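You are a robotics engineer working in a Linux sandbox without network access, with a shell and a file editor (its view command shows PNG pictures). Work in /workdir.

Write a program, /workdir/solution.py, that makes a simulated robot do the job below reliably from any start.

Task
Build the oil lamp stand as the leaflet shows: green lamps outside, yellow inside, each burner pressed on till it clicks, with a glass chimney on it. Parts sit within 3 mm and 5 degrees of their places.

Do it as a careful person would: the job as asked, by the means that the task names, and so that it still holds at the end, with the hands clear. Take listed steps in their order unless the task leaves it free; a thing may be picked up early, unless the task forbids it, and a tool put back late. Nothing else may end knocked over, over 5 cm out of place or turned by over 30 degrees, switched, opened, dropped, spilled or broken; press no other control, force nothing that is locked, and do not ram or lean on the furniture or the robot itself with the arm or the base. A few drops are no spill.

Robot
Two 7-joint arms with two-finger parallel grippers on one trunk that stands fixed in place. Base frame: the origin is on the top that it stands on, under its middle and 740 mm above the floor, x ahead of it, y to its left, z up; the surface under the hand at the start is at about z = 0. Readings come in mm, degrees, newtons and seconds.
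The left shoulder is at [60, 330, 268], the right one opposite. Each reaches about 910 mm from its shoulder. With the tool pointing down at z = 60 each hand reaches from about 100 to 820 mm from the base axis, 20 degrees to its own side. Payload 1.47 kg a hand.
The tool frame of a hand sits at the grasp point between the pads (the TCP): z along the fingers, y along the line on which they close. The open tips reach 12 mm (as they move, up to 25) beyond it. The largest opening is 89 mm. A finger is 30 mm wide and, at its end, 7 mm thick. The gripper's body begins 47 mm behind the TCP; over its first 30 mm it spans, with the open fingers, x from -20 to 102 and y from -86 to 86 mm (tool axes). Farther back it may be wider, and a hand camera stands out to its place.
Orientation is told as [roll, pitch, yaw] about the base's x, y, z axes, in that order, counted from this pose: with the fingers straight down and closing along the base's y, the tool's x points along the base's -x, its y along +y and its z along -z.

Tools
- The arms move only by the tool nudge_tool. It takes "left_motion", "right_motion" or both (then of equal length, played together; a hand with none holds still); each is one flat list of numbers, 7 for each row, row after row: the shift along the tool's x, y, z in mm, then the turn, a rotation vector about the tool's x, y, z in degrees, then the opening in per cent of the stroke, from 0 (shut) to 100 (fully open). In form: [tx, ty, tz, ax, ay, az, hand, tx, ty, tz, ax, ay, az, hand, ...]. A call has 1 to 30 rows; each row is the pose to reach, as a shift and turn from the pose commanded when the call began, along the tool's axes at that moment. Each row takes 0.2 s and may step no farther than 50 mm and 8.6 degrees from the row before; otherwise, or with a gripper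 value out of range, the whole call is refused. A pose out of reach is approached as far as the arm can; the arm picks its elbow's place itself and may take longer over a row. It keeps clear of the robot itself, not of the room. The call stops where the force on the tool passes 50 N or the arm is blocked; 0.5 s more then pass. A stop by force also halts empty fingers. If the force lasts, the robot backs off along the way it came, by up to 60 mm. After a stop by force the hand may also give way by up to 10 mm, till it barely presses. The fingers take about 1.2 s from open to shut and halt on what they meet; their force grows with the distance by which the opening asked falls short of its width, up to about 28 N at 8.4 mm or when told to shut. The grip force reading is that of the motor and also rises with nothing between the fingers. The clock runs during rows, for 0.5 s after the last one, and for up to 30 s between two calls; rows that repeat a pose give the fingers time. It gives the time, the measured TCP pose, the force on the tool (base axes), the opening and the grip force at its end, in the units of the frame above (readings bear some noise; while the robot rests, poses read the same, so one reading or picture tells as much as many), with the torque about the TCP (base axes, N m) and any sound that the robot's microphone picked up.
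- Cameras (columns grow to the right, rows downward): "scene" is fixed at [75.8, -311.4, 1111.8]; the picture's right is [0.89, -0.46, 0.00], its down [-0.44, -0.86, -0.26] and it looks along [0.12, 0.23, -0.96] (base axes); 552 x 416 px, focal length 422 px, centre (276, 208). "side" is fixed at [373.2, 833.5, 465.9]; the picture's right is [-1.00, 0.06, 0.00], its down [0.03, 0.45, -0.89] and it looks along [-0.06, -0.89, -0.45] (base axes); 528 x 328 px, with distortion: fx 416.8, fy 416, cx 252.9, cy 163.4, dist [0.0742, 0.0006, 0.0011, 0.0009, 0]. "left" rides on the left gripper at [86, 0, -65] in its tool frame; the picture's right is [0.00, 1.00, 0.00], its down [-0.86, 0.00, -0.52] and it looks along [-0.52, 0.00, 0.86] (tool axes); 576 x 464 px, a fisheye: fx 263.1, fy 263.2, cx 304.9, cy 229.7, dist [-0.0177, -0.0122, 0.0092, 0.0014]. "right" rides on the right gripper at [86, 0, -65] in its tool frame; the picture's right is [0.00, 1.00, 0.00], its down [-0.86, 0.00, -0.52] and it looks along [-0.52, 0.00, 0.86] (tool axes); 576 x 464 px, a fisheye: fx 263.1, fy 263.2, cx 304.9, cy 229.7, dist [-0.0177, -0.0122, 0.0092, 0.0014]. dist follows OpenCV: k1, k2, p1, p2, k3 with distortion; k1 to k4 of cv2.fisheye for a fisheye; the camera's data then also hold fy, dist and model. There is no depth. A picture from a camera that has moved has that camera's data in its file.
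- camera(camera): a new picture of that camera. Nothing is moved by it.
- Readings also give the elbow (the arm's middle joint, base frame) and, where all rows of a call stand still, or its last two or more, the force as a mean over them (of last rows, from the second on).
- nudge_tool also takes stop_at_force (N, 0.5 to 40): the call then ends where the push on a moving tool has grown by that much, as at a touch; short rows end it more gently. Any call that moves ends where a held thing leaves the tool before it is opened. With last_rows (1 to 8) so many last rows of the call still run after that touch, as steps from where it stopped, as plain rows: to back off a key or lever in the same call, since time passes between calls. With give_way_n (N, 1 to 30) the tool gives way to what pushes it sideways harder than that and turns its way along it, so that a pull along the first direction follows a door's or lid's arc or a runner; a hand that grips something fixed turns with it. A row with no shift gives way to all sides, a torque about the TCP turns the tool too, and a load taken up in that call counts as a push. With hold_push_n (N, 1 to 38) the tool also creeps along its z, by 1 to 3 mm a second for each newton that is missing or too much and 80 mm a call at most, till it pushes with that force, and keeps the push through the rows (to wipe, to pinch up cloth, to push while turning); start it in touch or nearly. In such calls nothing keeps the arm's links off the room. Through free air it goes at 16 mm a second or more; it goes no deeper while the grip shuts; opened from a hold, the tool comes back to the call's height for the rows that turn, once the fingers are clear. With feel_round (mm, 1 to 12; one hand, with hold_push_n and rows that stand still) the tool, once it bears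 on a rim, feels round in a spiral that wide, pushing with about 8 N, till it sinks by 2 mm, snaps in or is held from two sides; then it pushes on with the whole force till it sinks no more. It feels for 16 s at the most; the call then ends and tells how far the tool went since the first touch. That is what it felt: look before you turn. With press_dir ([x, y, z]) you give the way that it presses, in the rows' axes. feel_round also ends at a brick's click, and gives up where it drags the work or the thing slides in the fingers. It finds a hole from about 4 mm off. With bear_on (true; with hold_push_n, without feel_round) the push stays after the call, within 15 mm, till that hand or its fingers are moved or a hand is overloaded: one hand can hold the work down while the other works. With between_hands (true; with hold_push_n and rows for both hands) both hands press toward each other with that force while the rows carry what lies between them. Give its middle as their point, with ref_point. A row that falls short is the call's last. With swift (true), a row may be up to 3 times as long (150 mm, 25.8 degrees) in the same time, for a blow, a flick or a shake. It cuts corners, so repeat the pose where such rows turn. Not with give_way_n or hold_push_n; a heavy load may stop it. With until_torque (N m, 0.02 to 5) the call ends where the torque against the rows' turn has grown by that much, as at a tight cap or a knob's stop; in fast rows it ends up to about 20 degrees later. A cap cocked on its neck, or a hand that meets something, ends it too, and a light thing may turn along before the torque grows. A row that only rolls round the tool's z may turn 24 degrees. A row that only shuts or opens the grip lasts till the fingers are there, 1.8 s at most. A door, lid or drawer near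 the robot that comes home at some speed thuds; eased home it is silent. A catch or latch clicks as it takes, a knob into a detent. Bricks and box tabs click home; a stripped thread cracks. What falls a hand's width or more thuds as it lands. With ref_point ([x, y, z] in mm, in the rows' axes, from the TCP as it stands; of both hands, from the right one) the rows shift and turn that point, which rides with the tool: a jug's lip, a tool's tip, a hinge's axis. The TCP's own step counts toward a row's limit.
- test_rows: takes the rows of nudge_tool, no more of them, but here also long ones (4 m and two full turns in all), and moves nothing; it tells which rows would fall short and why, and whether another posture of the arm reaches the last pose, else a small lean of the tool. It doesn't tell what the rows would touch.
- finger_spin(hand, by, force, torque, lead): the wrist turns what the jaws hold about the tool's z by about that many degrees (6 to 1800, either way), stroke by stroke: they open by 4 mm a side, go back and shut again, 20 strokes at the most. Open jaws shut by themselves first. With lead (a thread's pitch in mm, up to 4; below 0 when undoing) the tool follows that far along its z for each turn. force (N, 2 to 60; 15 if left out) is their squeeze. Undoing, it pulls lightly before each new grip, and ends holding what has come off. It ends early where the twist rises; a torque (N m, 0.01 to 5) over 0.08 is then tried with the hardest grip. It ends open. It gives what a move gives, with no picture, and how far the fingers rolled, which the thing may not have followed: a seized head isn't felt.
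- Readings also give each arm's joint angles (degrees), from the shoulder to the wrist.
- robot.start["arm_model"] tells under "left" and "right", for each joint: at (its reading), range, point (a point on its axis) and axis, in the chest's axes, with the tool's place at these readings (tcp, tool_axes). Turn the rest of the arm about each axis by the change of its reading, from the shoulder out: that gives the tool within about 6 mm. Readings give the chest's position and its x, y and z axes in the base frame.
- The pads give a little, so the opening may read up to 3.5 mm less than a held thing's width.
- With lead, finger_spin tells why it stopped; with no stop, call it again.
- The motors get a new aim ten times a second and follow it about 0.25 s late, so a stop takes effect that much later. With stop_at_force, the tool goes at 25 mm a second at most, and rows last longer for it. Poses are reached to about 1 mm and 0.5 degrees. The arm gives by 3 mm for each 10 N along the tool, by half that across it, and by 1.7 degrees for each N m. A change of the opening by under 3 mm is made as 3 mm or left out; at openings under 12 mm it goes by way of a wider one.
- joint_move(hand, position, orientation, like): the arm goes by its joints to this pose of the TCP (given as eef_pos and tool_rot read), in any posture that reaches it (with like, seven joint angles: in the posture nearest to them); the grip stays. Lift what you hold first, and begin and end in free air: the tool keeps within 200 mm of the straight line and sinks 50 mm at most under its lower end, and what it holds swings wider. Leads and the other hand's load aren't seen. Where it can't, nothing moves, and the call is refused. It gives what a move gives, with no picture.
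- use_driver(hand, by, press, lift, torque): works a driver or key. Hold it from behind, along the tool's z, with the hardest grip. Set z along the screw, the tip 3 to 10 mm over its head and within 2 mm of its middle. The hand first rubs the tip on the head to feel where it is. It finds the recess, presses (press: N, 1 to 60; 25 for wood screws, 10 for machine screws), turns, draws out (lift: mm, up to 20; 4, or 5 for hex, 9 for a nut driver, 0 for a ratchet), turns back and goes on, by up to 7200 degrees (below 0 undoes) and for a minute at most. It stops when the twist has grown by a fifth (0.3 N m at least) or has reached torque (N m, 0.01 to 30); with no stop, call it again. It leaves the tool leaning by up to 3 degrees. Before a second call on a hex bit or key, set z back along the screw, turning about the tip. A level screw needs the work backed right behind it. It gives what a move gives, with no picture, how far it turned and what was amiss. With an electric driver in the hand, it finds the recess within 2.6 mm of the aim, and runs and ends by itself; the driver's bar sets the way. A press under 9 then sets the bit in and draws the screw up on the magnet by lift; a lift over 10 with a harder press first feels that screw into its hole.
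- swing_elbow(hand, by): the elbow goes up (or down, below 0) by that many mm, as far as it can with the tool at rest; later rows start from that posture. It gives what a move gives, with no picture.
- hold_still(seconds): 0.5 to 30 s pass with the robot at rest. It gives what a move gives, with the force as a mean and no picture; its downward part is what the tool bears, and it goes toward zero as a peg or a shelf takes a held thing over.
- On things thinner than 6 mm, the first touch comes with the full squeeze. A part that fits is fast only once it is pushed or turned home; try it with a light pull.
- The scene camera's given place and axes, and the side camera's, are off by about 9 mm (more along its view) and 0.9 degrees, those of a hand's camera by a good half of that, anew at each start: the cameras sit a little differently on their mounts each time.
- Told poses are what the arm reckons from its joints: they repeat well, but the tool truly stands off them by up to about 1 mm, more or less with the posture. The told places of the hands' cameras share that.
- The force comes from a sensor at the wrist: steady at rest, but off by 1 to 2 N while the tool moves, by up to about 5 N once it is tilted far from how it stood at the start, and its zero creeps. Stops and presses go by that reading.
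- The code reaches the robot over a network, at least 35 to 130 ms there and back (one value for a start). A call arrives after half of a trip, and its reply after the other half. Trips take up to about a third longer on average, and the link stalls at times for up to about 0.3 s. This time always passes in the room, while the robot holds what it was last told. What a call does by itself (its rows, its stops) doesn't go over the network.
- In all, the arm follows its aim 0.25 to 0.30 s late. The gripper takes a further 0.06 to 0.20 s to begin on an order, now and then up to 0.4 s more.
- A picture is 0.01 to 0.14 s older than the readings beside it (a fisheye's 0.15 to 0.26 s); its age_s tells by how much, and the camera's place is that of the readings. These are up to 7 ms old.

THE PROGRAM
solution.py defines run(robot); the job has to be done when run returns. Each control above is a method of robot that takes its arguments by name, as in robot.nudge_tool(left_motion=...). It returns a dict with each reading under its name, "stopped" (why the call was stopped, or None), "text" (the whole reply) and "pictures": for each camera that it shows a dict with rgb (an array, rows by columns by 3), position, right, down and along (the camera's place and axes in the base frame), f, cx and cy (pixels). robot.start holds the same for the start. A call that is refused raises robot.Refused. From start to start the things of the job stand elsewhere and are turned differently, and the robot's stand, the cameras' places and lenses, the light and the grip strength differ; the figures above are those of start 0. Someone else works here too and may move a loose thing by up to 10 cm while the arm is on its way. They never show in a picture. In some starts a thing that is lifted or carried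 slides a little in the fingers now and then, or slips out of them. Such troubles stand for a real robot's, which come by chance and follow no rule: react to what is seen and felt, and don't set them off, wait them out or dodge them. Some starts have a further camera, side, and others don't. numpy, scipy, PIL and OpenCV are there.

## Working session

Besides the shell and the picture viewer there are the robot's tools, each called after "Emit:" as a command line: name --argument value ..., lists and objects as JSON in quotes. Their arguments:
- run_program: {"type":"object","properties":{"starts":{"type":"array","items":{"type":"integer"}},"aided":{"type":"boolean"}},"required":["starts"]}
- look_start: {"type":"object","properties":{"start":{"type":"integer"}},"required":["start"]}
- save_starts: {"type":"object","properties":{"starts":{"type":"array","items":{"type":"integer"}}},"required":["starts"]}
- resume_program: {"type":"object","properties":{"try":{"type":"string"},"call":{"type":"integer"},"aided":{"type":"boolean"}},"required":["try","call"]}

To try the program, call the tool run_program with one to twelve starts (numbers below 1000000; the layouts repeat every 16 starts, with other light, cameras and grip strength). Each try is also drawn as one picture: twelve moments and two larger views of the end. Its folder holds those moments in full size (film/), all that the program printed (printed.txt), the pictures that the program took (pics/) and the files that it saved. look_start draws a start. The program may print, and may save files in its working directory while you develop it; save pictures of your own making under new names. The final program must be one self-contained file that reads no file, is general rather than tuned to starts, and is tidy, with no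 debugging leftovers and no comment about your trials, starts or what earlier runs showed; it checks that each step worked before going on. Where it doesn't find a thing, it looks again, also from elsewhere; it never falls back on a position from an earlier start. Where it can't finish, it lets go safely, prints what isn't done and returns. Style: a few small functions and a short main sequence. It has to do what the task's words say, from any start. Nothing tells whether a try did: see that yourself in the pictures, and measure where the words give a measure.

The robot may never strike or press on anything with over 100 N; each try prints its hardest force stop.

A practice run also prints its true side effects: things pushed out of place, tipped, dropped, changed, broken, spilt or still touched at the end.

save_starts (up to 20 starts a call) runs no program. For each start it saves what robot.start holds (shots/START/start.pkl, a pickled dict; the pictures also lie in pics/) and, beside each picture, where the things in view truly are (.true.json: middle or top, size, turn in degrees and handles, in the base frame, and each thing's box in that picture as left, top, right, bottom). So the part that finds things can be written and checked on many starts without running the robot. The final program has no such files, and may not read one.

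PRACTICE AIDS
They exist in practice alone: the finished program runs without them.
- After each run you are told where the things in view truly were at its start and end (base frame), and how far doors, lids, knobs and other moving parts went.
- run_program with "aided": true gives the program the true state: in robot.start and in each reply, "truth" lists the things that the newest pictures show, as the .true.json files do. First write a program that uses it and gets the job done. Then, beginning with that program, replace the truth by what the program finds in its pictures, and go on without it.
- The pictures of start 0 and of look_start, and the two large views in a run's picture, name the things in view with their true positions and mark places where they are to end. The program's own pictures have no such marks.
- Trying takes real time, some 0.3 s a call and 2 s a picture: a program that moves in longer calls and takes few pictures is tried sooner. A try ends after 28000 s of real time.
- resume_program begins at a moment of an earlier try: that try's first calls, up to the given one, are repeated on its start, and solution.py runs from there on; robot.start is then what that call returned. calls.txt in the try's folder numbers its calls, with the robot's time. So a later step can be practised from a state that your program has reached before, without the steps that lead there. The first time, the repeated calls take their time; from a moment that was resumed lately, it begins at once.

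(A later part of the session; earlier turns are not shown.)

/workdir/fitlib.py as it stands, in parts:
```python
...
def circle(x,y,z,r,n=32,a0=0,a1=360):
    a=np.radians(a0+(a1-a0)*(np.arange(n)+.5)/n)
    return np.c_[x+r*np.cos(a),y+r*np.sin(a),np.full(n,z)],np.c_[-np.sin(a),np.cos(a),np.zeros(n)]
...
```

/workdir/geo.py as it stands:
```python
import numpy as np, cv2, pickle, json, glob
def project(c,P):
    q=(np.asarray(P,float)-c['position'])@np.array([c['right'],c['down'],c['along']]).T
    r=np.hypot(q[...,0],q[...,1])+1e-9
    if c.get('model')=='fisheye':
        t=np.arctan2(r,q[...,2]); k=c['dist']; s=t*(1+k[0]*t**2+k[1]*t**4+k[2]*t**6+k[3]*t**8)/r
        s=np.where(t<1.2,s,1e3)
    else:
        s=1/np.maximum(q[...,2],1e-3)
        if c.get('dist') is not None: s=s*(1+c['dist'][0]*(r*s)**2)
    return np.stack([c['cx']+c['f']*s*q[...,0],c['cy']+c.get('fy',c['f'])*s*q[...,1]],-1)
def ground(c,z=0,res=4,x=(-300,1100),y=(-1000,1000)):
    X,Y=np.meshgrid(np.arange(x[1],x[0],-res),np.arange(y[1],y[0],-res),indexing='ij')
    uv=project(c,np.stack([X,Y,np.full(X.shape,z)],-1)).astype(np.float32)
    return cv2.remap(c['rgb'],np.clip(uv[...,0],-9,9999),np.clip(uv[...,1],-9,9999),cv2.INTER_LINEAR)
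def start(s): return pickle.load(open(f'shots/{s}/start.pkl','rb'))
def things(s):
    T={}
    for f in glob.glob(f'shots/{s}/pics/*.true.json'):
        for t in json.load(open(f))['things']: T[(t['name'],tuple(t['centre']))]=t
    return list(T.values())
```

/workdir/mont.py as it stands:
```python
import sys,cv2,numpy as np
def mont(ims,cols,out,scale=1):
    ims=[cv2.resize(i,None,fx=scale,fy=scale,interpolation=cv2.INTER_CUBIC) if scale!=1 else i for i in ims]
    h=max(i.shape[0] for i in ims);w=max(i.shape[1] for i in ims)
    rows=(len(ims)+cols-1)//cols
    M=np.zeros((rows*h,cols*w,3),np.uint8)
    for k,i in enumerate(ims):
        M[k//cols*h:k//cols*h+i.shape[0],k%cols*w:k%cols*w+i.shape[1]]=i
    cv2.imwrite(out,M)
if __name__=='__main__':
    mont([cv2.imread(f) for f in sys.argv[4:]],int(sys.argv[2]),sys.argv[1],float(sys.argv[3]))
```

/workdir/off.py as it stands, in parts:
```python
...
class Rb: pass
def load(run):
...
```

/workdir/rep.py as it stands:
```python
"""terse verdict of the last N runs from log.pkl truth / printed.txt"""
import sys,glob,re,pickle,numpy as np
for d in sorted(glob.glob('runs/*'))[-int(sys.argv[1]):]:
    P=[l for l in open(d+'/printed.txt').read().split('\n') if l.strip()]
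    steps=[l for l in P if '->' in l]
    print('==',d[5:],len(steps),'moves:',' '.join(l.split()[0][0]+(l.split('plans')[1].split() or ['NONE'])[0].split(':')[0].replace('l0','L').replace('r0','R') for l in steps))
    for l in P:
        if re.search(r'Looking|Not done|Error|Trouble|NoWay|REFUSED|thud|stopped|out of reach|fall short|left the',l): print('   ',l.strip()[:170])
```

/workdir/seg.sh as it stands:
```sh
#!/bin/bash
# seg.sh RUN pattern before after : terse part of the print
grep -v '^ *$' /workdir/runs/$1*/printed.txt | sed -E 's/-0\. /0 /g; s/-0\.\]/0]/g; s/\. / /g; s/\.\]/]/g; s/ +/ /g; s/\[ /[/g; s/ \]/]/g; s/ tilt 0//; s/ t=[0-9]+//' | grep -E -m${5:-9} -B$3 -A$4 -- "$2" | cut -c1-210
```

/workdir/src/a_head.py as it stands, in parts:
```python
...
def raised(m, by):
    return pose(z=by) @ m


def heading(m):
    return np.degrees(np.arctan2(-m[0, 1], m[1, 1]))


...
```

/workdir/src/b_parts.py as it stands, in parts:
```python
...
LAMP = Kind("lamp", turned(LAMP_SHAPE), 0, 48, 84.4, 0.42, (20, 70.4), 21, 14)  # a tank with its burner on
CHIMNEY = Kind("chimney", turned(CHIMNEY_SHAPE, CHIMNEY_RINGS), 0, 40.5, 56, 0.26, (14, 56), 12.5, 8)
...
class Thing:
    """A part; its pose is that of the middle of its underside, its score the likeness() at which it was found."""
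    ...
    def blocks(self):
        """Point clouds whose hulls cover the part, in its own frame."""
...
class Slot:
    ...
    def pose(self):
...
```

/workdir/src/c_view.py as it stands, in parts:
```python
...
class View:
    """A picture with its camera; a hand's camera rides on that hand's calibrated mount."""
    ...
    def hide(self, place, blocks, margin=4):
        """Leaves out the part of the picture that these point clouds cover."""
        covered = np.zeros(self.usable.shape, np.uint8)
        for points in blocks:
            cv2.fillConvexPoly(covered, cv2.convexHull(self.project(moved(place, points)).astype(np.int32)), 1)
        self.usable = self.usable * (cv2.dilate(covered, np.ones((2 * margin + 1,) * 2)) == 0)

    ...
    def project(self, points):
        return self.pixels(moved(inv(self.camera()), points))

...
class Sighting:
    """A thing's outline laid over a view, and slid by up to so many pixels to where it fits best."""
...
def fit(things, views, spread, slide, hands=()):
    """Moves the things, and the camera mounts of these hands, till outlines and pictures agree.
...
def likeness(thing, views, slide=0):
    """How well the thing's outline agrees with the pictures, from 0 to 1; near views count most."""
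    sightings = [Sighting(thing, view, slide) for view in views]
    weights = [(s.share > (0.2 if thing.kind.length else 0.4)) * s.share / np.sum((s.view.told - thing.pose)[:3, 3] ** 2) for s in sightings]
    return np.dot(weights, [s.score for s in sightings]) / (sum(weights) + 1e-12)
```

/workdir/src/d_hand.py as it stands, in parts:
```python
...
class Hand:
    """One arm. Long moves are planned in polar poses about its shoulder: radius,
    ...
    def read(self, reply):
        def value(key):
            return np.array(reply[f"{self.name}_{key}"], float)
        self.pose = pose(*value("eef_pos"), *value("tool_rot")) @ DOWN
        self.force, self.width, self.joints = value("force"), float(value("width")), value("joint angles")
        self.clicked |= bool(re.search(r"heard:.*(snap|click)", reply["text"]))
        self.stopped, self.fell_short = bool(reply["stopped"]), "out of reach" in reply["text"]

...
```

Emit:
run_program --starts '[116,102,103,104,106,110]' --aided true

```text
start 116: the program ran to its end; ended at 1669 s after 1245 calls; force stops 0; side effects: none; picture: runs/067_start116/film.png
truly, at the start (base frame, mm): stand foot middle [426.0, 74.0, 30.0], turned 69.0 degrees; bamboo post middle [771.0, 498.0, 44.0], turned 89.0 degrees; bamboo post middle [312.0, -233.0, 44.0], turned 20.0 degrees; bamboo rail middle [319.0, 239.0, 8.0], turned -131.0 degrees; lamp tank middle [29.0, -104.0, 29.0], turned -165.0 degrees; lamp chimney middle [103.0, 107.0, 28.0], turned -113.0 degrees; lamp tank middle [708.0, 202.0, 29.0], turned 21.0 degrees; lamp chimney middle [592.0, 314.0, 28.0], turned -161.0 degrees; lamp tank middle [-42.0, -154.0, 29.0], turned 46.0 degrees; lamp chimney middle [479.0, 426.0, 28.0], turned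 34.0 degrees; lamp tank middle [623.0, 436.0, 29.0], turned 147.0 degrees; lamp chimney middle [134.0, 29.0, 28.0], turned -13.0 degrees; wick burner middle [430.0, 517.0, 17.0], turned 21.0 degrees; wick burner middle [225.0, -204.0, 17.0], turned -31.0 degrees; wick burner middle [178.0, 274.0, 17.0], turned 101.0 degrees; wick burner middle [196.0, -288.0, 17.0], turned -54.0 degrees
truly, at the end (base frame, mm): stand foot middle [426.0, 74.0, 30.0], turned 69.0 degrees; bamboo post middle [488.0, 234.0, 72.0], turned 59.0 degrees; bamboo post middle [365.0, -87.0, 72.0], turned 50.0 degrees; bamboo rail middle [427.0, 74.0, 98.0], turned -111.0 degrees; lamp tank middle [384.0, -36.0, 121.0], turned 30.0 degrees; lamp chimney middle [440.0, 109.0, 181.0], turned -156.0 degrees; lamp tank middle [441.0, 110.0, 121.0], turned -26.0 degrees; lamp chimney middle [385.0, -36.0, 181.0], turned 78.0 degrees; lamp tank middle [413.0, 36.0, 121.0], turned -57.0 degrees; lamp chimney middle [413.0, 36.0, 181.0], turned 2.0 degrees; lamp tank middle [468.0, 182.0, 121.0], turned 102.0 degrees; lamp chimney middle [468.0, 183.0, 181.0], turned -120.0 degrees; wick burner middle [468.0, 182.0, 160.0], turned -39.0 degrees; wick burner middle [413.0, 36.0, 160.0], turned 14.0 degrees; wick burner middle [441.0, 110.0, 160.0], turned 35.0 degrees; wick burner middle [384.0, -36.0, 160.0], turned 80.0 degrees

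start 102: the program ran to its end; ended at 1833 s after 1322 calls; force stops 0; side effects: none; picture: runs/067_start102/film.png
truly, at the start (base frame, mm): stand foot middle [327.0, -17.0, 30.0], turned 90.0 degrees; bamboo post middle [476.0, 151.0, 44.0], turned 173.0 degrees; bamboo post middle [440.0, -458.0, 44.0], turned 175.0 degrees; bamboo rail middle [205.0, 2.0, 8.0], turned -91.0 degrees; lamp tank middle [121.0, -76.0, 29.0], turned 16.0 degrees; lamp chimney middle [190.0, -250.0, 28.0], turned -44.0 degrees; lamp tank middle [79.0, 68.0, 29.0], turned 162.0 degrees; lamp chimney middle [566.0, 321.0, 28.0], turned -71.0 degrees; lamp tank middle [457.0, -125.0, 29.0], turned 174.0 degrees; lamp chimney middle [349.0, 334.0, 28.0], turned -139.0 degrees; lamp tank middle [-10.0, 213.0, 29.0], turned -130.0 degrees; lamp chimney middle [341.0, -330.0, 28.0], turned -158.0 degrees; wick burner middle [469.0, 15.0, 17.0], turned -62.0 degrees; wick burner middle [470.0, -280.0, 17.0], turned 86.0 degrees; wick burner middle [270.0, 355.0, 17.0], turned -158.0 degrees; wick burner middle [294.0, -488.0, 17.0], turned 106.0 degrees
truly, at the end (base frame, mm): stand foot middle [327.0, -17.0, 30.0], turned 90.0 degrees; bamboo post middle [327.0, 155.0, 72.0], turned 157.0 degrees; bamboo post middle [327.0, -189.0, 72.0], turned -124.0 degrees; bamboo rail middle [327.0, -16.0, 98.0], turned -90.0 degrees; lamp tank middle [328.0, -133.0, 121.0], turned 122.0 degrees; lamp chimney middle [326.0, -56.0, 181.0], turned 32.0 degrees; lamp tank middle [327.0, 22.0, 121.0], turned -153.0 degrees; lamp chimney middle [326.0, 100.0, 181.0], turned -115.0 degrees; lamp tank middle [327.0, -56.0, 121.0], turned -125.0 degrees; lamp chimney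 middle [327.0, 22.0, 181.0], turned -171.0 degrees; lamp tank middle [327.0, 101.0, 121.0], turned -99.0 degrees; lamp chimney middle [328.0, -134.0, 181.0], turned -68.0 degrees; wick burner middle [327.0, 22.0, 160.0], turned -59.0 degrees; wick burner middle [327.0, -56.0, 160.0], turned 179.0 degrees; wick burner middle [327.0, 101.0, 160.0], turned 163.0 degrees; wick burner middle [328.0, -133.0, 160.0], turned -105.0 degrees

start 103: the program ran to its end; ended at 2614 s after 1961 calls; force stops 0; side effects: pelita tank2 on the floor; pelita burner2 on the floor; pelita tank3 on the floor; pelita burner3 on the floor; picture: runs/067_start103/film.png
truly, at the start (base frame, mm): stand foot middle [368.0, -123.0, 30.0], turned -92.0 degrees; bamboo post middle [407.0, 264.0, 44.0], turned 65.0 degrees; bamboo post middle [486.0, -169.0, 44.0], turned -140.0 degrees; bamboo rail middle [202.0, -104.0, 8.0], turned 76.0 degrees; lamp tank middle [285.0, -443.0, 29.0], turned 69.0 degrees; lamp chimney middle [226.0, -369.0, 28.0], turned 84.0 degrees; lamp tank middle [231.0, 335.0, 29.0], turned 137.0 degrees; lamp chimney middle [326.0, 212.0, 28.0], turned 43.0 degrees; lamp tank middle [622.0, -431.0, 29.0], turned -56.0 degrees; lamp chimney middle [494.0, 143.0, 28.0], turned 155.0 degrees; lamp tank middle [497.0, 299.0, 29.0], turned 59.0 degrees; lamp chimney middle [294.0, -531.0, 28.0], turned -10.0 degrees; wick burner middle [88.0, 123.0, 17.0], turned 179.0 degrees; wick burner middle [479.0, -639.0, 17.0], turned 1.0 degrees; wick burner middle [184.0, 165.0, 17.0], turned -166.0 degrees; wick burner middle [490.0, -446.0, 17.0], turned 164.0 degrees
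truly, at the end (base frame, mm): stand foot middle [364.0, -121.0, 30.0], turned -92.0 degrees; bamboo post middle [370.0, 50.0, 72.0], turned 77.0 degrees; bamboo post middle [358.0, -294.0, 72.0], turned -153.0 degrees; bamboo rail middle [363.0, -122.0, 98.0], turned 88.0 degrees; lamp tank middle [734.0, -423.0, 24.0], turned -96.0 degrees; lamp chimney middle [211.0, -120.0, 28.0], turned -157.0 degrees; lamp tank middle [168.0, 350.0, 24.0], turned 150.0 degrees; lamp chimney middle [219.0, -1.0, 28.0], turned 11.0 degrees; lamp tank middle [272.0, -1894.0, -716.0], turned 83.0 degrees; lamp chimney middle [566.0, 212.0, 20.0], turned -37.0 degrees; lamp tank middle [450.0, 294.0, -716.0], turned -67.0 degrees; lamp chimney middle [387.0, 381.0, 20.0], turned -141.0 degrees; wick burner middle [188.0, 383.0, 24.0], turned -30.0 degrees; wick burner middle [695.0, -419.0, 24.0], turned 84.0 degrees; wick burner middle [485.0, 310.0, -716.0], turned 113.0 degrees; wick burner middle [-1365.0, 2461.0, -723.0], turned 35.0 degrees

start 104: the program ran to its end; ended at 1776 s after 1357 calls; force stops 0; side effects: none; picture: runs/067_start104/film.png
truly, at the start (base frame, mm): stand foot middle [354.0, 9.0, 30.0], turned -86.0 degrees; bamboo post middle [477.0, 221.0, 44.0], turned 174.0 degrees; bamboo post middle [502.0, -52.0, 44.0], turned 72.0 degrees; bamboo rail middle [201.0, 13.0, 8.0], turned 90.0 degrees; lamp tank middle [282.0, -268.0, 29.0], turned 174.0 degrees; lamp chimney middle [361.0, -271.0, 28.0], turned 149.0 degrees; lamp tank middle [346.0, 511.0, 29.0], turned 86.0 degrees; lamp chimney middle [567.0, 268.0, 28.0], turned 127.0 degrees; lamp tank middle [500.0, -153.0, 29.0], turned 164.0 degrees; lamp chimney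 middle [155.0, 263.0, 28.0], turned 83.0 degrees; lamp tank middle [257.0, 297.0, 29.0], turned 61.0 degrees; lamp chimney middle [505.0, -225.0, 28.0], turned 63.0 degrees; wick burner middle [431.0, 367.0, 17.0], turned 63.0 degrees; wick burner middle [313.0, -377.0, 17.0], turned 150.0 degrees; wick burner middle [251.0, 416.0, 17.0], turned -96.0 degrees; wick burner middle [537.0, -374.0, 17.0], turned -101.0 degrees
truly, at the end (base frame, mm): stand foot middle [354.0, 9.0, 30.0], turned -86.0 degrees; bamboo post middle [343.0, 181.0, 72.0], turned 175.0 degrees; bamboo post middle [364.0, -163.0, 72.0], turned 72.0 degrees; bamboo rail middle [354.0, 9.0, 98.0], turned 93.0 degrees; lamp tank middle [361.0, -107.0, 121.0], turned -104.0 degrees; lamp chimney middle [360.0, -107.0, 181.0], turned -33.0 degrees; lamp tank middle [352.0, 49.0, 121.0], turned 27.0 degrees; lamp chimney middle [351.0, 48.0, 181.0], turned 102.0 degrees; lamp tank middle [356.0, -30.0, 121.0], turned -177.0 degrees; lamp chimney middle [357.0, -29.0, 181.0], turned -73.0 degrees; lamp tank middle [347.0, 127.0, 121.0], turned 76.0 degrees; lamp chimney middle [347.0, 127.0, 181.0], turned 167.0 degrees; wick burner middle [352.0, 49.0, 160.0], turned 45.0 degrees; wick burner middle [361.0, -107.0, 160.0], turned -83.0 degrees; wick burner middle [347.0, 127.0, 160.0], turned -141.0 degrees; wick burner middle [356.0, -30.0, 160.0], turned 5.0 degrees

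start 106: the program ran to its end; ended at 1653 s after 1232 calls; force stops 0; side effects: none; picture: runs/067_start106/film.png
truly, at the start (base frame, mm): stand foot middle [417.0, 165.0, 30.0], turned -99.0 degrees; bamboo post middle [368.0, 450.0, 44.0], turned 29.0 degrees; bamboo post middle [537.0, 101.0, 44.0], turned 179.0 degrees; bamboo rail middle [266.0, 78.0, 8.0], turned -89.0 degrees; lamp tank middle [178.0, -93.0, 29.0], turned 150.0 degrees; lamp chimney middle [234.0, -234.0, 28.0], turned -74.0 degrees; lamp tank middle [194.0, 295.0, 29.0], turned -85.0 degrees; lamp chimney middle [575.0, 396.0, 28.0], turned -111.0 degrees; lamp tank middle [354.0, -265.0, 29.0], turned -142.0 degrees; lamp chimney middle [478.0, 472.0, 28.0], turned 32.0 degrees; lamp tank middle [193.0, 113.0, 29.0], turned 179.0 degrees; lamp chimney middle [300.0, -385.0, 28.0], turned -169.0 degrees; wick burner middle [202.0, 556.0, 17.0], turned -83.0 degrees; wick burner middle [511.0, -103.0, 17.0], turned -159.0 degrees; wick burner middle [205.0, 411.0, 17.0], turned 101.0 degrees; wick burner middle [370.0, -358.0, 17.0], turned 17.0 degrees
truly, at the end (base frame, mm): stand foot middle [416.0, 165.0, 30.0], turned -99.0 degrees; bamboo post middle [444.0, 336.0, 72.0], turned -1.0 degrees; bamboo post middle [388.0, -4.0, 72.0], turned -136.0 degrees; bamboo rail middle [416.0, 166.0, 98.0], turned -99.0 degrees; lamp tank middle [397.0, 51.0, 121.0], turned -165.0 degrees; lamp chimney middle [409.0, 127.0, 181.0], turned -44.0 degrees; lamp tank middle [422.0, 205.0, 121.0], turned -158.0 degrees; lamp chimney middle [436.0, 282.0, 181.0], turned -97.0 degrees; lamp tank middle [410.0, 128.0, 121.0], turned -141.0 degrees; lamp chimney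 middle [423.0, 204.0, 181.0], turned -15.0 degrees; lamp tank middle [435.0, 282.0, 121.0], turned -87.0 degrees; lamp chimney middle [397.0, 51.0, 181.0], turned -138.0 degrees; wick burner middle [435.0, 282.0, 160.0], turned -175.0 degrees; wick burner middle [410.0, 128.0, 160.0], turned -83.0 degrees; wick burner middle [422.0, 205.0, 160.0], turned 14.0 degrees; wick burner middle [397.0, 51.0, 160.0], turned 152.0 degrees

start 110: the program ran to its end; ended at 2035 s after 1461 calls; force stops 0; side effects: none; picture: runs/067_start110/film.png
truly, at the start (base frame, mm): stand foot middle [406.0, -84.0, 30.0], turned -88.0 degrees; bamboo post middle [510.0, 0.0, 44.0], turned 156.0 degrees; bamboo post middle [528.0, -149.0, 44.0], turned 13.0 degrees; bamboo rail middle [284.0, 2.0, 8.0], turned -87.0 degrees; lamp tank middle [137.0, -81.0, 29.0], turned 4.0 degrees; lamp chimney middle [374.0, -580.0, 28.0], turned 52.0 degrees; lamp tank middle [141.0, 75.0, 29.0], turned 4.0 degrees; lamp chimney middle [234.0, 447.0, 28.0], turned 158.0 degrees; lamp tank middle [446.0, -429.0, 29.0], turned 77.0 degrees; lamp chimney middle [442.0, 428.0, 28.0], turned -8.0 degrees; lamp tank middle [477.0, 216.0, 29.0], turned -60.0 degrees; lamp chimney middle [223.0, -320.0, 28.0], turned -59.0 degrees; wick burner middle [179.0, -10.0, 17.0], turned 91.0 degrees; wick burner middle [530.0, -70.0, 17.0], turned 150.0 degrees; wick burner middle [123.0, 166.0, 17.0], turned 177.0 degrees; wick burner middle [534.0, -295.0, 17.0], turned -66.0 degrees
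truly, at the end (base frame, mm): stand foot middle [406.0, -84.0, 30.0], turned -88.0 degrees; bamboo post middle [399.0, 87.0, 72.0], turned 156.0 degrees; bamboo post middle [413.0, -257.0, 72.0], turned -3.0 degrees; bamboo rail middle [406.0, -84.0, 98.0], turned -87.0 degrees; lamp tank middle [411.0, -201.0, 121.0], turned -11.0 degrees; lamp chimney middle [401.0, 33.0, 181.0], turned 157.0 degrees; lamp tank middle [404.0, -45.0, 121.0], turned 4.0 degrees; lamp chimney middle [407.0, -123.0, 181.0], turned 23.0 degrees; lamp tank middle [408.0, -122.0, 121.0], turned 117.0 degrees; lamp chimney middle [405.0, -45.0, 181.0], turned -69.0 degrees; lamp tank middle [402.0, 34.0, 121.0], turned -56.0 degrees; lamp chimney middle [411.0, -202.0, 181.0], turned 12.0 degrees; wick burner middle [404.0, -45.0, 160.0], turned 120.0 degrees; wick burner middle [408.0, -122.0, 160.0], turned -75.0 degrees; wick burner middle [402.0, 34.0, 160.0], turned 172.0 degrees; wick burner middle [411.0, -201.0, 160.0], turned -141.0 degrees
```

```bash
cd /workdir && ./seg.sh 067_start103 "thud|crash" 22 8 1; python3 rep.py 6 | grep -v "^==" | sort | uniq -c | sort -rn | head -20 | cut -c1-150
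```

```text
 slid 1.5 0.29 err[0.3 -1.6 -1.6] tilt 1 [1131]
 see lamp [-0.3 0.1 0] 0.7 [1131]
 slid 1.5 0.3 err[-0.1 -1.8 -1.9] tilt 1 [1146]
 see lamp [-0.5 0.1 0] 0.7 [1146]
 slid 2.0 0.27 err[-0.2 -1.6 -1.6] tilt 1 [1161]
 see lamp [0.1 0.3 0] 0.73 [1161]
 down [330.5 189.7 35.9] [0.4 0.5 1.5] [1177]
chimney [331 190] -> [371 -7 154] [1179] plans l0
 see chimney [-1.5 0.8 0] 0.66 err[0 0.4 0] [1190]
 grip 39.5 [-0.1 -0.3 -0.4] [1194]
 slid 0.0 0.49 err[0.4 0.2 -0.7] [1200]
 see lamp [-1.5 1 0] 0.77 [1200]
 touch [-0.6 0.1 0.1 0.2 0.1 0] [-0.1 0.1 -1.3] [1203]
 centre [-1.1 -0.6]
 see chimney [-0.7 0.2 0] 0.55 err[-0.1 -0.7 1.2] [1208]
chimney [231 120] -> [368 -83 154] [1208] plans l0
 see chimney [0.7 -0.3 0] 0.58 err[0.7 0.4 0] [1214]
 grip 39.9 [0 -0.1 -0.9] [1218]
 slid -0.5 0.52 err[-0.3 0 0.2] [1224]
 see lamp [0.1 -0.9 0] 0.73 [1224]
 touch [0.2 -0.9 0.2 -0.2 0 0] [-0.4 0.6 -1.2] [1227]
 centre [-0.2 -1.1]
 [1229] nudge_tool ['heard: pop, thud, thud, thud, thud']
 [1230] nudge_tool ['heard: thud, thud, thud, thud']
 see chimney [5.7 4.8 0] 0.08 err[154.8 44 154.2] [1232]
Looking again: the chimney is not where it was.
 kept 0 leaflet [2 0 0 0 0 -1] 0.79 foot [364.4 -121.6] 88.0 0.27 err[0.4 -0.6 -0.5]
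 agree 1.58 1.04 [1.9 3.1 0 0 0 -0.5]
+ch 0.12 +ch 0.09 +la 0.06 +la 0.07 +la 0.06 +la 0.11 +ra 0.88 -la 0.11 -la 0.06 -la 0.08 -la 0.07 -ta 0.07 -ta 0.09 -ta 0.07 -ta 0.06 
ch 219 -1 0.55, ch 90 571 216 0.51, lay90 169 352 0.50, ch 90 381 384 0.48, ch 212 -119 0.48, lag90 726 -421 0.42, [1312]
Looking again: no lamp stands ready for its place.
      9     Looking again: no lamp stands ready for its place.
      5     REFUSED joint_move it found no way there; nothing moved
      3     Looking again: the right hand was held up on its way.
      3     Looking again: the left hand was held up on its way.
      1     [994] nudge_tool ['left hand out of reach, approached as far as the arm can: row 1 (row 1: the arm would meet the other arm; short by 12.0
      1     [993] nudge_tool ['left hand out of reach, approached as far as the arm can: row 1 (row 1: the arm would meet the other arm; short by 9.0 
      1     [992] nudge_tool ['left hand out of reach, approached as far as the arm can: row 5 (row 5: the arm would meet the other arm; short by 24.0
      1     [649] nudge_tool ['stopped in row 4 (left hand): the held thing left the tool; the commanded pose is now the measured one']
      1     [510] nudge_tool ['stopped in row 7 (left hand): the held thing left the tool; the commanded pose is now the measured one']
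      1     [503] nudge_tool ['stopped in row 4 (right hand): the held thing left the tool; the commanded pose is now the measured one']
      1     [429] nudge_tool ['stopped in row 5 (left hand): the held thing left the tool; the commanded pose is now the measured one']
      1     [402] nudge_tool ['stopped in row 3 (left hand): the held thing left the tool; the commanded pose is now the measured one']
      1     [277] nudge_tool ['heard: thud', 'stopped in row 5 (right hand): the held thing left the tool; the commanded pose is now the measured one'
      1     [255] nudge_tool ['right hand out of reach, approached as far as the arm can: row 3 (row 3: the arm would meet the other arm; short by 19.
      1     [184] nudge_tool ['stopped in row 7 (left hand): the held thing left the tool; the commanded pose is now the measured one']
      1     [180] nudge_tool ['stopped in row 7 (right hand): the held thing left the tool; the commanded pose is now the measured one']
      1     [156] nudge_tool ['stopped in row 5 (right hand): the held thing left the tool; the commanded pose is now the measured one']
      1     [1230] nudge_tool ['heard: thud, thud, thud, thud']
      1     [1229] nudge_tool ['heard: pop, thud, thud, thud, thud']
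      1     [1081] nudge_tool ['right hand out of reach, approached as far as the arm can: row 1 (row 1: the arm would meet the other arm; short by 1.
```

```bash
cd /workdir && cat > t54.py <<'E'
"""collects the hover experiments"""
from off import *
from multiprocessing import Pool
def one(d):
    L=pickle.load(open(d+'/log.pkl','rb')); E=pickle.load(open(d+'/exp.pkl','rb')); r=Rb(); r.start=L[0][2]
    H={n:Hand(r,n) for n in('left','right')}
    def at(i,h):
        while h.name+'_eef_pos' not in L[i][2]: i-=1
        h.read(L[i][2]); return h.pose.copy()
    picks={}
    for e in E:
        h=H[e['hand']]; h.mount=e['mount']; h.robot=None
        def view(i): at(i,h); return View(L[i][2]['pictures'][h.name],h)
        i=max(i for i in range(e['take'][0],e['take'][1]+1) if L[i][0]=='camera')
        if i not in picks: picks[i]=view(i)
        e['pick']=picks[i]; e['gpose']=at(e['take'][1]-1,h); e['aimv']=view(e['aim']); e['hov']=[view(s[0]) for s in e['samples']]; e['run']=d[9:]
        T=L[i][2]['truth']; T=T['things'] if isinstance(T,dict) else T
        e['srctrue']=min((np.array(t['centre']) for t in T if 'chimney' in t['name']),key=lambda c:np.linalg.norm(c[:2]-e['src'][:2,3]))
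    return E
if __name__=='__main__':
    D=[]
    for d in sorted(glob.glob('runs/067*')): D+=one(d)
    pickle.dump(D,open('/tmp/hov.pkl','wb')); print(len(D))
E
python3 t54.py; ls -la /tmp/hov.pkl; free -g | head -2; cat > t55.py <<'E'
from off import *
D=pickle.load(open('/tmp/hov.pkl','rb'))
A=[]
for e in D:
    T=pose(yaw=-heading(e['samples'][0][1]))[:3,:3]
    ch=np.mean([c-(0,0,28)-(p@e['grip'])[:3,3] for _,p,c,b in e['samples']],0)   # true - believed chimney
    la=e['samples'][0][3]-(0,0,160.3-154.2)-e['place'][:3,3]
    src=e['srctrue']-(0,0,28)-e['src'][:3,3]; S=pose(yaw=-heading(e['gpose']))[:3,:3]
    A.append(np.r_[T@ch,T@la,T@(ch-la),S@src])
    print(e['run'],e['hand'][0],e['lean'],e['take'][1],'ch',(T@ch).round(1),'la',(T@la).round(1)[:2],'rel',(T@(ch-la)).round(1)[:2],'src',(S@src).round(1)[:2])
A=np.array(A); print(np.nanmedian(A,0).round(2),'\n',np.nanstd(A,0).round(2))
E
python3 t55.py | sed -E 's/ +/ /g; s/\[ /[/g; s/ \]/]/g; s/start//'
```

```text
               total        used        free      shared  buff/cache   available
Mem:               3           0           3           0           0           3bash:  3164 Killed                     python3 t54.py
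ls: cannot access '/tmp/hov.pkl': No such file or directory
Traceback (most recent call last):
  File "/workdir/t55.py", line 2, in <module>
    D=pickle.load(open('/tmp/hov.pkl','rb'))
                  ~~~~^^^^^^^^^^^^^^^^^^^^^
FileNotFoundError: [Errno 2] No such file or directory: '/tmp/hov.pkl'
```

```bash
cd /workdir && rm -f /tmp/chim.pkl; cat > t54.py <<'E'
"""collects the hover experiments"""
from off import *
import copy
def V(raw): return View(*raw)
def one(d):
    L=pickle.load(open(d+'/log.pkl','rb')); E=pickle.load(open(d+'/exp.pkl','rb')); r=Rb(); r.start=L[0][2]
    H={n:Hand(r,n) for n in('left','right')}
    def at(i,h):
        while h.name+'_eef_pos' not in L[i][2]: i-=1
        h.read(L[i][2]); return h.pose.copy()
    for e in E:
        h=H[e['hand']]; h.mount=e['mount']; h.robot=None
        def view(i): at(i,h); return (L[i][2]['pictures'][h.name],copy.copy(h))
        i=max(i for i in range(e['take'][0],e['take'][1]+1) if L[i][0]=='camera')
        e['pick']=view(i); e['gpose']=at(e['take'][1]-1,h); e['gw']=h.width; e['aimv']=view(e['aim']); e['hov']=[view(s[0]) for s in e['samples']]; e['run']=d[14:]
        T=L[i][2]['truth']; T=T['things'] if isinstance(T,dict) else T
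        e['srctrue']=min((np.array(t['centre']) for t in T if 'chimney' in t['name']),key=lambda c:np.linalg.norm(c[:2]-e['src'][:2,3]))
    return E
if __name__=='__main__':
    D=[]
    for d in sorted(glob.glob('runs/067*')): D+=one(d)
    pickle.dump(D,open('/tmp/hov.pkl','wb')); print(len(D))
E
python3 t54.py; python3 t55.py | sed -E 's/ +/ /g; s/\[ /[/g; s/ \]/]/g; s/start//'
```

```text
96
102 l 0 722 ch [0.6 0.1 0.] la [1.1 -0.5] rel [-0.5 0.6] src [0.1 0.]
102 l 0 722 ch [0.3 0.1 -0.1] la [0.2 0.1] rel [0.1 -0.] src [0.1 0.]
102 l 0 722 ch [0.1 -0.3 0.2] la [0.3 -0.2] rel [-0.2 -0.] src [0.1 0.]
102 l 0 722 ch [-0. -0.5 -0.1] la [0.1 -0.7] rel [-0.1 0.3] src [0.1 0.]
102 l 0 803 ch [0.3 -0.1 0.1] la [0.7 -0.5] rel [-0.4 0.4] src [-0.3 0.1]
102 l 0 803 ch [0.4 -0. 0.1] la [0. 0.3] rel [0.3 -0.4] src [-0.3 0.1]
102 l 0 803 ch [0.1 -0.4 -0.3] la [0.2 -0.3] rel [-0.1 -0.] src [-0.3 0.1]
102 l 0 803 ch [0.1 -0.3 -0.2] la [0.4 -0.8] rel [-0.2 0.5] src [-0.3 0.1]
102 r -15 887 ch [0.3 -0.1 -0.7] la [-0.4 0.2] rel [0.7 -0.4] src [0.2 -0.5]
102 r -15 887 ch [0.1 0.1 -0.4] la [1.1 -0.8] rel [-1. 0.8] src [0.2 -0.5]
102 r -15 887 ch [-0.3 -0.3 -0.4] la [1.1 0.] rel [-1.4 -0.3] src [0.2 -0.5]
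102 r -15 887 ch [0.5 -0.2 -0.2] la [0.1 -0.] rel [0.4 -0.2] src [0.2 -0.5]
102 r 0 968 ch [0.2 -0.2 -0.1] la [0.1 -0.] rel [0.1 -0.2] src [0.8 -0.5]
102 r 0 968 ch [0.3 -0.2 -0.3] la [0.7 -1.] rel [-0.4 0.8] src [0.8 -0.5]
102 r 0 968 ch [0.3 -0.3 -0.2] la [1.1 -0.5] rel [-0.8 0.1] src [0.8 -0.5]
102 r 0 968 ch [0.1 -0.1 -0.4] la [0.6 0.] rel [-0.5 -0.2] src [0.8 -0.5]
103 l 0 865 ch [-0.1 0.1 0.2] la [-0.7 -0.2] rel [0.6 0.2] src [-0.2 -0.]
103 l 0 865 ch [-0.6 0.2 0.5] la [0. 0.1] rel [-0.6 0.1] src [-0.2 -0.]
103 l 0 865 ch [-0.1 0.5 0.5] la [-0.2 1.] rel [0.2 -0.5] src [-0.2 -0.]
103 l 0 865 ch [-0.1 -0. 0.4] la [-0.7 0.4] rel [0.6 -0.4] src [-0.2 -0.]
103 l 0 945 ch [0.2 0.3 -0.3] la [-0.6 -0.3] rel [0.8 0.6] src [0.5 -0.1]
103 l 0 945 ch [0.1 -0.2 -0.] la [-0.1 -0.] rel [0.2 -0.2] src [0.5 -0.1]
103 l 0 945 ch [-0. 0.1 0.1] la [0.1 1.1] rel [-0.1 -1.] src [0.5 -0.1]
103 l 0 945 ch [0.1 -0.2 0.] la [-0.7 0.1] rel [0.8 -0.3] src [0.5 -0.1]
103 r -15 1028 ch [-0.4 0.8 0.3] la [-0.3 0.3] rel [-0.1 0.5] src [-0.8 -0.3]
103 r -15 1028 ch [-0.6 0.2 0.3] la [0.6 0.8] rel [-1.2 -0.6] src [-0.8 -0.3]
103 r -15 1028 ch [-0.5 0.4 0.4] la [0.4 0.4] rel [-1. 0.1] src [-0.8 -0.3]
103 r -15 1028 ch [-0.4 0.8 0.2] la [-0.5 0.5] rel [0.1 0.3] src [-0.8 -0.3]
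103 r 0 1110 ch [-2.1 1. 0.1] la [-0.4 0.9] rel [-1.7 0.1] src [-0.5 0.5]
103 r 0 1110 ch [-1.8 0.7 0.1] la [0.5 0.8] rel [-2.3 -0.1] src [-0.5 0.5]
103 r 0 1110 ch [-1.6 0.8 0.1] la [0.1 0.6] rel [-1.7 0.2] src [-0.5 0.5]
103 r 0 1110 ch [-1.8 0.9 0.2] la [-0.4 0.8] rel [-1.4 0.1] src [-0.5 0.5]
104 l 0 850 ch [-0.1 0.2 0.5] la [0.2 0.2] rel [-0.3 0.] src [-0.3 -0.8]
104 l 0 850 ch [0.1 0.1 0.1] la [-0.2 -0.6] rel [0.4 0.7] src [-0.3 -0.8]
104 l 0 850 ch [0.1 -0.1 0.3] la [0.2 0.2] rel [-0.2 -0.3] src [-0.3 -0.8]
104 l 0 850 ch [-0.2 0.1 0.1] la [-0.3 -1.] rel [0.2 1.1] src [-0.3 -0.8]
104 l -15 930 ch [-1.1 -0. -0.] la [0.1 0.2] rel [-1.2 -0.2] src [0.1 -0.2]
104 l -15 930 ch [-0.8 -0.1 0.1] la [-0.2 -0.8] rel [-0.6 0.7] src [0.1 -0.2]
104 l -15 930 ch [-0.4 -0. 0.] la [0.5 -0.] rel [-0.9 -0.] src [0.1 -0.2]
104 l -15 930 ch [-0.6 0. 0.3] la [-0.5 -0.8] rel [-0.1 0.8] src [0.1 -0.2]
104 r 0 1017 ch [0.2 -0.3 -0.1] la [-0.5 -0.] rel [0.7 -0.3] src [0.5 -0.5]
104 r 0 1017 ch [0.2 -0. 0.1] la [0.6 -0.1] rel [-0.4 0.1] src [0.5 -0.5]
104 r 0 1017 ch [0.3 -0.5 -0.] la [0. -0.3] rel [0.2 -0.2] src [0.5 -0.5]
104 r 0 1017 ch [0.1 -0.2 -0.3] la [0.6 0.3] rel [-0.5 -0.5] src [0.5 -0.5]
104 r 0 1101 ch [0.1 -0.2 -0.] la [-0.7 -0.1] rel [0.7 -0.1] src [0.1 -0.2]
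104 r 0 1101 ch [0.3 0.2 0.6] la [0.6 -0.3] rel [-0.3 0.5] src [0.1 -0.2]
104 r 0 1101 ch [0. 0.1 0.4] la [0.4 -0.4] rel [-0.3 0.5] src [0.1 -0.2]
104 r 0 1101 ch [0. -0.3 0.3] la [0.1 0.3] rel [-0.1 -0.6] src [0.1 -0.2]
106 l 0 728 ch [-0.5 -0.3 -0.2] la [0.1 -0.2] rel [-0.6 -0.1] src [-0.7 -0.3]
106 l 0 728 ch [-0.3 -0.1 0.1] la [0.3 -0.4] rel [-0.6 0.3] src [-0.7 -0.3]
106 l 0 728 ch [0.1 0.1 -0.2] la [0.6 -0.3] rel [-0.5 0.4] src [-0.7 -0.3]
106 l 0 728 ch [-0.3 -0.1 0.] la [0.2 -0.5] rel [-0.6 0.4] src [-0.7 -0.3]
106 l 0 809 ch [-0.6 -0.1 -0.2] la [-0.2 -0.1] rel [-0.4 -0.] src [0.1 -0.6]
106 l 0 809 ch [-0.1 0.3 0.3] la [0.3 -0.2] rel [-0.4 0.5] src [0.1 -0.6]
106 l 0 809 ch [-0.5 -0.4 -0.3] la [0.8 -0.4] rel [-1.2 0.] src [0.1 -0.6]
106 l 0 809 ch [-0.6 -0.2 -0.3] la [0.4 -0.6] rel [-0.9 0.4] src [0.1 -0.6]
106 r 15 892 ch [-0.3 -0.4 0.1] la [-0.1 -0.2] rel [-0.2 -0.3] src [0.4 0.2]
106 r 15 892 ch [-0.4 0. 0.2] la [0.2 -0.] rel [-0.6 0.] src [0.4 0.2]
106 r 15 892 ch [-0.4 -0.1 0.2] la [-0.3 0.9] rel [-0.2 -0.9] src [0.4 0.2]
106 r 15 892 ch [-0.3 -0.4 0.3] la [-0.1 0.6] rel [-0.2 -1.] src [0.4 0.2]
106 r 15 973 ch [0.1 -0.3 -0.3] la [-0.3 -0.2] rel [0.4 -0.2] src [-0.5 0.2]
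106 r 15 973 ch [-0. -0. -0.2] la [0.2 0.4] rel [-0.2 -0.4] src [-0.5 0.2]
106 r 15 973 ch [-0.2 -0.5 -0.1] la [-0.5 0.6] rel [0.3 -1.1] src [-0.5 0.2]
106 r 15 973 ch [0.1 0. -0.1] la [-0.3 0.6] rel [0.4 -0.5] src [-0.5 0.2]
110 l 0 954 ch [-0.1 0.3 -0.6] la [0.1 0.9] rel [-0.2 -0.6] src [-0. 0.4]
110 l 0 954 ch [0. 0.8 -0.2] la [0.4 1.] rel [-0.4 -0.2] src [-0. 0.4]
110 l 0 954 ch [0. 0.8 -0.2] la [-0.2 1.2] rel [0.2 -0.4] src [-0. 0.4]
110 l 0 954 ch [-0.1 0.6 -0.5] la [-0.4 0.3] rel [0.3 0.2] src [-0. 0.4]
110 l 0 1036 ch [-0.3 0.2 -0.3] la [-0.2 0.9] rel [-0.2 -0.6] src [-0.3 1.2]
110 l 0 1036 ch [-0.1 0.9 -0.3] la [0.3 1.] rel [-0.4 -0.1] src [-0.3 1.2]
110 l 0 1036 ch [-0.2 0.6 -0.4] la [-0.2 1.3] rel [-0. -0.7] src [-0.3 1.2]
110 l 0 1036 ch [-0.4 0.4 -0.6] la [-0.6 0.6] rel [0.2 -0.2] src [-0.3 1.2]
110 r -15 1120 ch [1. 0. -0.6] la [0.6 -0.7] rel [0.4 0.8] src [1.2 0.6]
110 r -15 1120 ch [0.8 -0.3 0.1] la [1.2 -0.5] rel [-0.4 0.2] src [1.2 0.6]
110 r -15 1120 ch [0.5 0. -0.2] la [1.8 -1.1] rel [-1.2 1.2] src [1.2 0.6]
110 r -15 1120 ch [1.3 -0.2 -0.4] la [1.1 -0.4] rel [0.3 0.2] src [1.2 0.6]
110 r 0 1201 ch [0.6 -0.3 -0.4] la [0.5 -0.7] rel [0.1 0.4] src [1. -1.1]
110 r 0 1201 ch [1.2 -0.3 -0.2] la [0.8 -0.6] rel [0.4 0.3] src [1. -1.1]
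110 r 0 1201 ch [0.8 -0.2 0.1] la [1.4 -1.2] rel [-0.6 1.] src [1. -1.1]
110 r 0 1201 ch [1. -0.6 -0.2] la [0.7 -0.2] rel [0.3 -0.3] src [1. -1.1]
116 l 0 755 ch [-0.6 -0.1 0.2] la [-0.9 -0.] rel [0.4 -0.1] src [0.1 0.2]
116 l 0 755 ch [-0.2 0. 0.2] la [0.1 0.5] rel [-0.3 -0.5] src [0.1 0.2]
116 l 0 755 ch [-0.4 -0.3 -0.] la [-0.4 0.2] rel [-0. -0.6] src [0.1 0.2]
116 l 0 755 ch [-0.4 0. -0.2] la [-0.9 -0.] rel [0.5 0.1] src [0.1 0.2]
116 l 0 835 ch [-0.1 0.1 -0.1] la [-0.7 -0.2] rel [0.6 0.3] src [0.3 -0.2]
116 l 0 835 ch [0.2 -0.2 0.2] la [0.1 0.6] rel [0.1 -0.8] src [0.3 -0.2]
116 l 0 835 ch [-0. -0.1 0.1] la [-0.5 0.] rel [0.5 -0.1] src [0.3 -0.2]
116 l 0 835 ch [0.1 -0.1 0.4] la [-0.9 0.] rel [1. -0.1] src [0.3 -0.2]
116 l 0 915 ch [-0.6 0.4 0.] la [-0.6 0.1] rel [0. 0.3] src [0.1 -0.4]
116 l 0 915 ch [-0.7 -0.1 0.2] la [-0. 0.2] rel [-0.7 -0.3] src [0.1 -0.4]
116 l 0 915 ch [-0.7 0.2 -0.1] la [-0.2 -0.1] rel [-0.4 0.3] src [0.1 -0.4]
116 l 0 915 ch [-1.1 0.2 0.2] la [-1. -0.2] rel [-0. 0.4] src [0.1 -0.4]
116 l 0 995 ch [0.1 0. 0.1] la [-1. -0.2] rel [1.1 0.2] src [-0.1 0.2]
116 l 0 995 ch [-0.1 0.3 0.1] la [0. 0.2] rel [-0.1 0.1] src [-0.1 0.2]
116 l 0 995 ch [0.1 0.1 0.3] la [-0.3 -0.1] rel [0.3 0.2] src [-0.1 0.2]
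116 l 0 995 ch [0.3 -0.5 0.1] la [-0.8 -0.2] rel [1.1 -0.4] src [-0.1 0.2]
[-0.03 -0.03 0.01 0.08 -0.01 -0.3 -0.15 -0.01 0.31 0.07 -0.14 -0.] 
 [0.56 0.35 0.27 0.57 0.55 0. 0.63 0.47 0.27 0.49 0.49 0.]
```

```bash
cd /workdir && cat > t56.py <<'E'
from t54 import *
D=pickle.load(open('/tmp/hov.pkl','rb'))
def F(kind,place,views,spread,slide):
    t=Thing(kind,place); fit([t],views,spread,slide); return t
R=[];ims=[]
for n,e in enumerate(D):
    T=pose(yaw=-heading(e['samples'][0][1]))[:3,:3]
    ch=np.mean([c-(0,0,28)-(p@e['grip'])[:3,3] for _,p,c,b in e['samples']],0)
    la=e['samples'][0][3]-(0,0,160.3-154.2)-e['place'][:3,3]
    row=dict(ch=T@ch,la=T@la)
    aim=V(e['aimv']); hov=V(e['hov'][0]); L0=raised(e['place'],-62.2)
    for name,v in(('aim',aim),('hov',hov)):
        p=v.tool@e['grip']
        c=F(CHIMNEY,p,[v],(2,2,2,0,0,0),2); row['c'+name]=T@(c.pose-p)[:3,3]; row['k'+name]=likeness(c,[v])
        c0=F(CHIMNEY,p,[v],(2,2,0,0,0,0),2); row['cz'+name]=T@(c0.pose-p)[:3,3]
    l=F(LAMP,L0,[hov],(2,2,0,0,0,0),2); row['lhov']=T@(l.pose-L0)[:3,3]; row['kl']=likeness(l,[hov])
    if n%16==0:
        im=cv2.resize(hov.picture['rgb'][130:400,205:405,::-1],None,fx=2.5,fy=2.5,interpolation=cv2.INTER_CUBIC)
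        for t,col in((l,(0,0,255)),(c,(255,0,0))):
            for q in (Sighting(t,hov).uv-(205,130)+.5)*2.5-.5: cv2.circle(im,tuple(np.round(q*16).astype(int)),12,col,-1,cv2.LINE_AA,4)
        ims.append(im)
    hov.hide(hov.tool@e['grip'],c.blocks(),2)
    l=F(LAMP,L0,[hov],(2,2,0,0,0,0),2); row['lhid']=T@(l.pose-L0)[:3,3]
    R.append(row)
pickle.dump(R,open('/tmp/R.pkl','wb')); cv2.imwrite('v/a.png',np.hstack(ims[:4]))
G={k:np.array([r[k] for r in R]) for k in R[0]}
def st(n,e): e=e[:,:2]; print('%-22s'%n,e.mean(0).round(2),e.std(0).round(2),np.percentile(np.hypot(*(e-e.mean(0)).T),[50,90,100]).round(2))
st('now',G['ch']-G['la']); st('ch',G['ch']); st('la',G['la'])
for c in('caim','czaim','chov','czhov'):
    st('ch-'+c,G['ch']-G[c]); st('  rel',G['ch']-G[c]-G['la'])
    for l in('lhov','lhid'): st('  rel '+l,G['ch']-G[c]-G['la']+G[l])
for l in('lhov','lhid'): st('la-'+l,G['la']-G[l]); st('  rel',G['ch']-G['la']+G[l])
print(G['caim'].mean(0),G['chov'].mean(0),G['kaim'].mean(),G['khov'].mean(),G['kl'].mean())
E
python3 t56.py
```

```text
now                    [-0.17  0.01] [0.63 0.47] [0.6  1.18 2.14]
ch                     [-0.11  0.03] [0.56 0.35] [0.46 0.96 2.19]
la                     [0.06 0.02] [0.57 0.55] [0.7  1.11 2.05]
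ch-caim                [ 0.96 -0.09] [0.78 0.49] [0.65 1.33 3.27]
  rel                  [ 0.91 -0.11] [0.87 0.52] [0.74 1.5  2.96]
  rel lhov             [ 0.82 -0.02] [1.01 0.48] [0.83 1.57 3.61]
  rel lhid             [ 0.96 -0.04] [0.94 0.5 ] [0.73 1.53 3.16]
ch-czaim               [-0.42  0.  ] [0.62 0.48] [0.56 1.25 1.84]
  rel                  [-0.48 -0.02] [0.72 0.51] [0.71 1.32 2.13]
  rel lhov             [-0.56  0.07] [0.87 0.47] [0.72 1.54 2.71]
  rel lhid             [-0.43  0.05] [0.77 0.49] [0.65 1.27 2.69]
ch-chov                [ 1.37 -0.15] [0.48 0.5 ] [0.53 1.07 1.71]
  rel                  [ 1.31 -0.17] [0.64 0.54] [0.68 1.23 1.87]
  rel lhov             [ 1.23 -0.08] [0.76 0.49] [0.76 1.28 2.23]
  rel lhid             [ 1.36 -0.1 ] [0.72 0.52] [0.7  1.37 2.36]
ch-czhov               [-0.1  -0.07] [0.69 0.59] [0.74 1.34 1.92]
  rel                  [-0.16 -0.09] [0.74 0.63] [0.81 1.44 2.02]
  rel lhov             [-0.24  0.  ] [0.93 0.59] [0.9  1.67 2.64]
  rel lhid             [-0.11 -0.02] [0.79 0.63] [0.74 1.62 2.62]
la-lhov                [ 0.14 -0.07] [0.66 0.52] [0.73 1.21 2.13]
  rel                  [-0.26  0.1 ] [0.84 0.41] [0.76 1.42 2.32]
la-lhid                [ 0.01 -0.05] [0.58 0.54] [0.6  1.28 2.26]
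  rel                  [-0.12  0.08] [0.77 0.44] [0.71 1.4  2.1 ]
[-1.07921679  0.11771413  0.85487863] [-1.48204276  0.17676704  1.02769109] 0.41914291632036466 0.48916129848202505 0.5059982938910861
```

View /workdir/v/a.png

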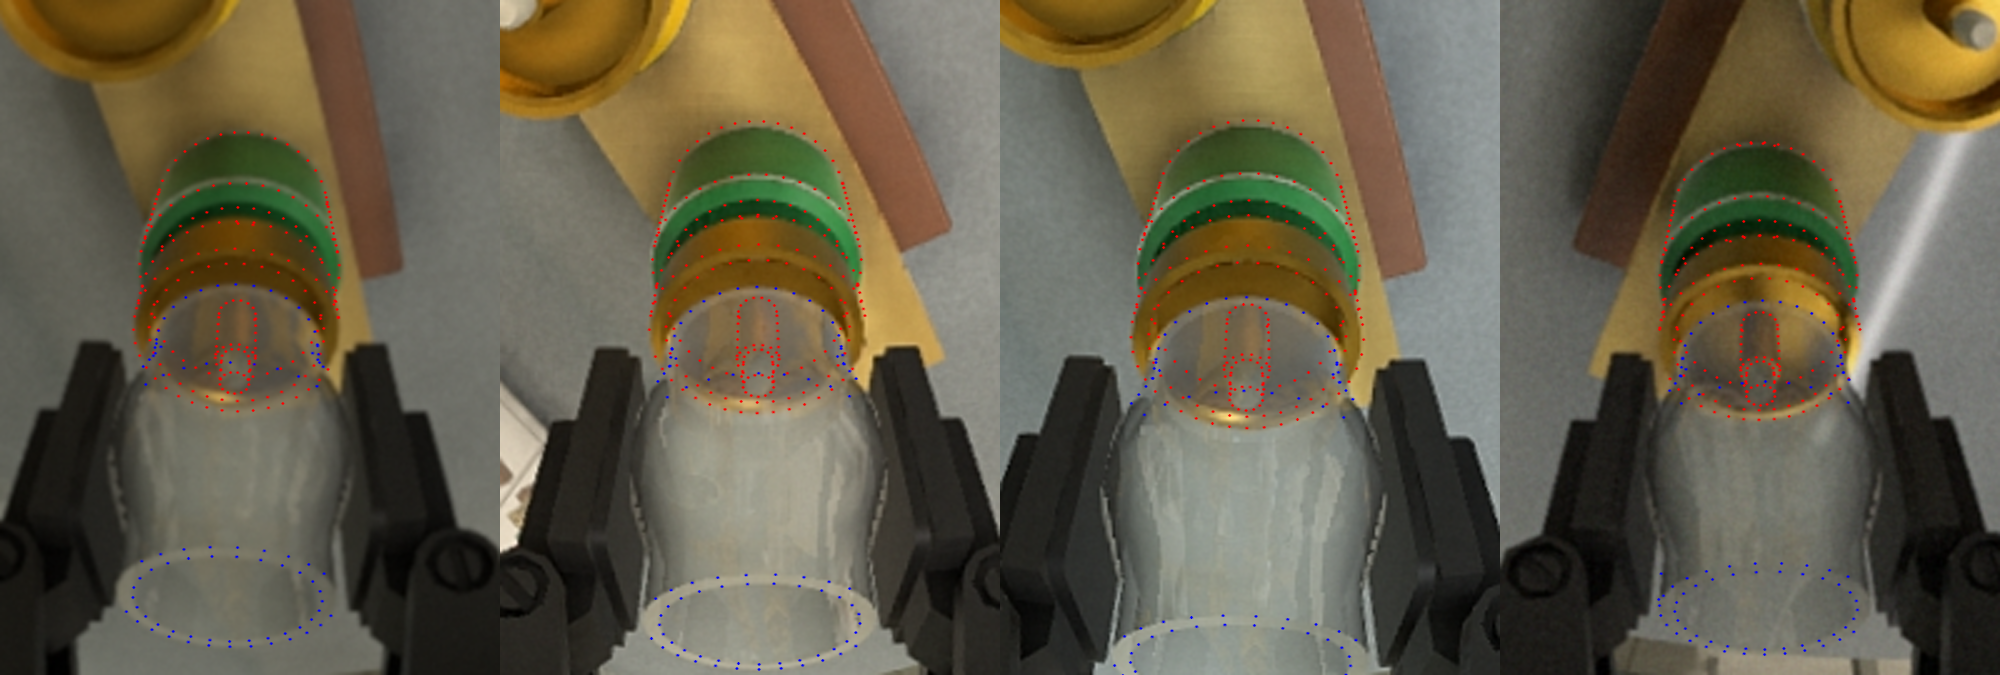

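```bash
cd /workdir && cat > t57.py <<'E'
"""mean edge profiles round the rings, from true poses"""
from t54 import *
D=pickle.load(open('/tmp/hov.pkl','rb'))
ims=[]
for n,e in enumerate(D):
    if n%8==3:
        hov=V(e['hov'][0]); c=hov.project(e['place'][:3,3]+(0,0,10)).astype(int)
        ims.append(cv2.resize(hov.picture['rgb'][c[1]-50:c[1]+40,c[0]-50:c[0]+50,::-1],None,fx=4,fy=4,interpolation=cv2.INTER_CUBIC))
cv2.imwrite('v/a.png',np.vstack([np.hstack(ims[i:i+4]) for i in(0,4,8)]))
E
python3 t57.py
```

```text
(no output)
```

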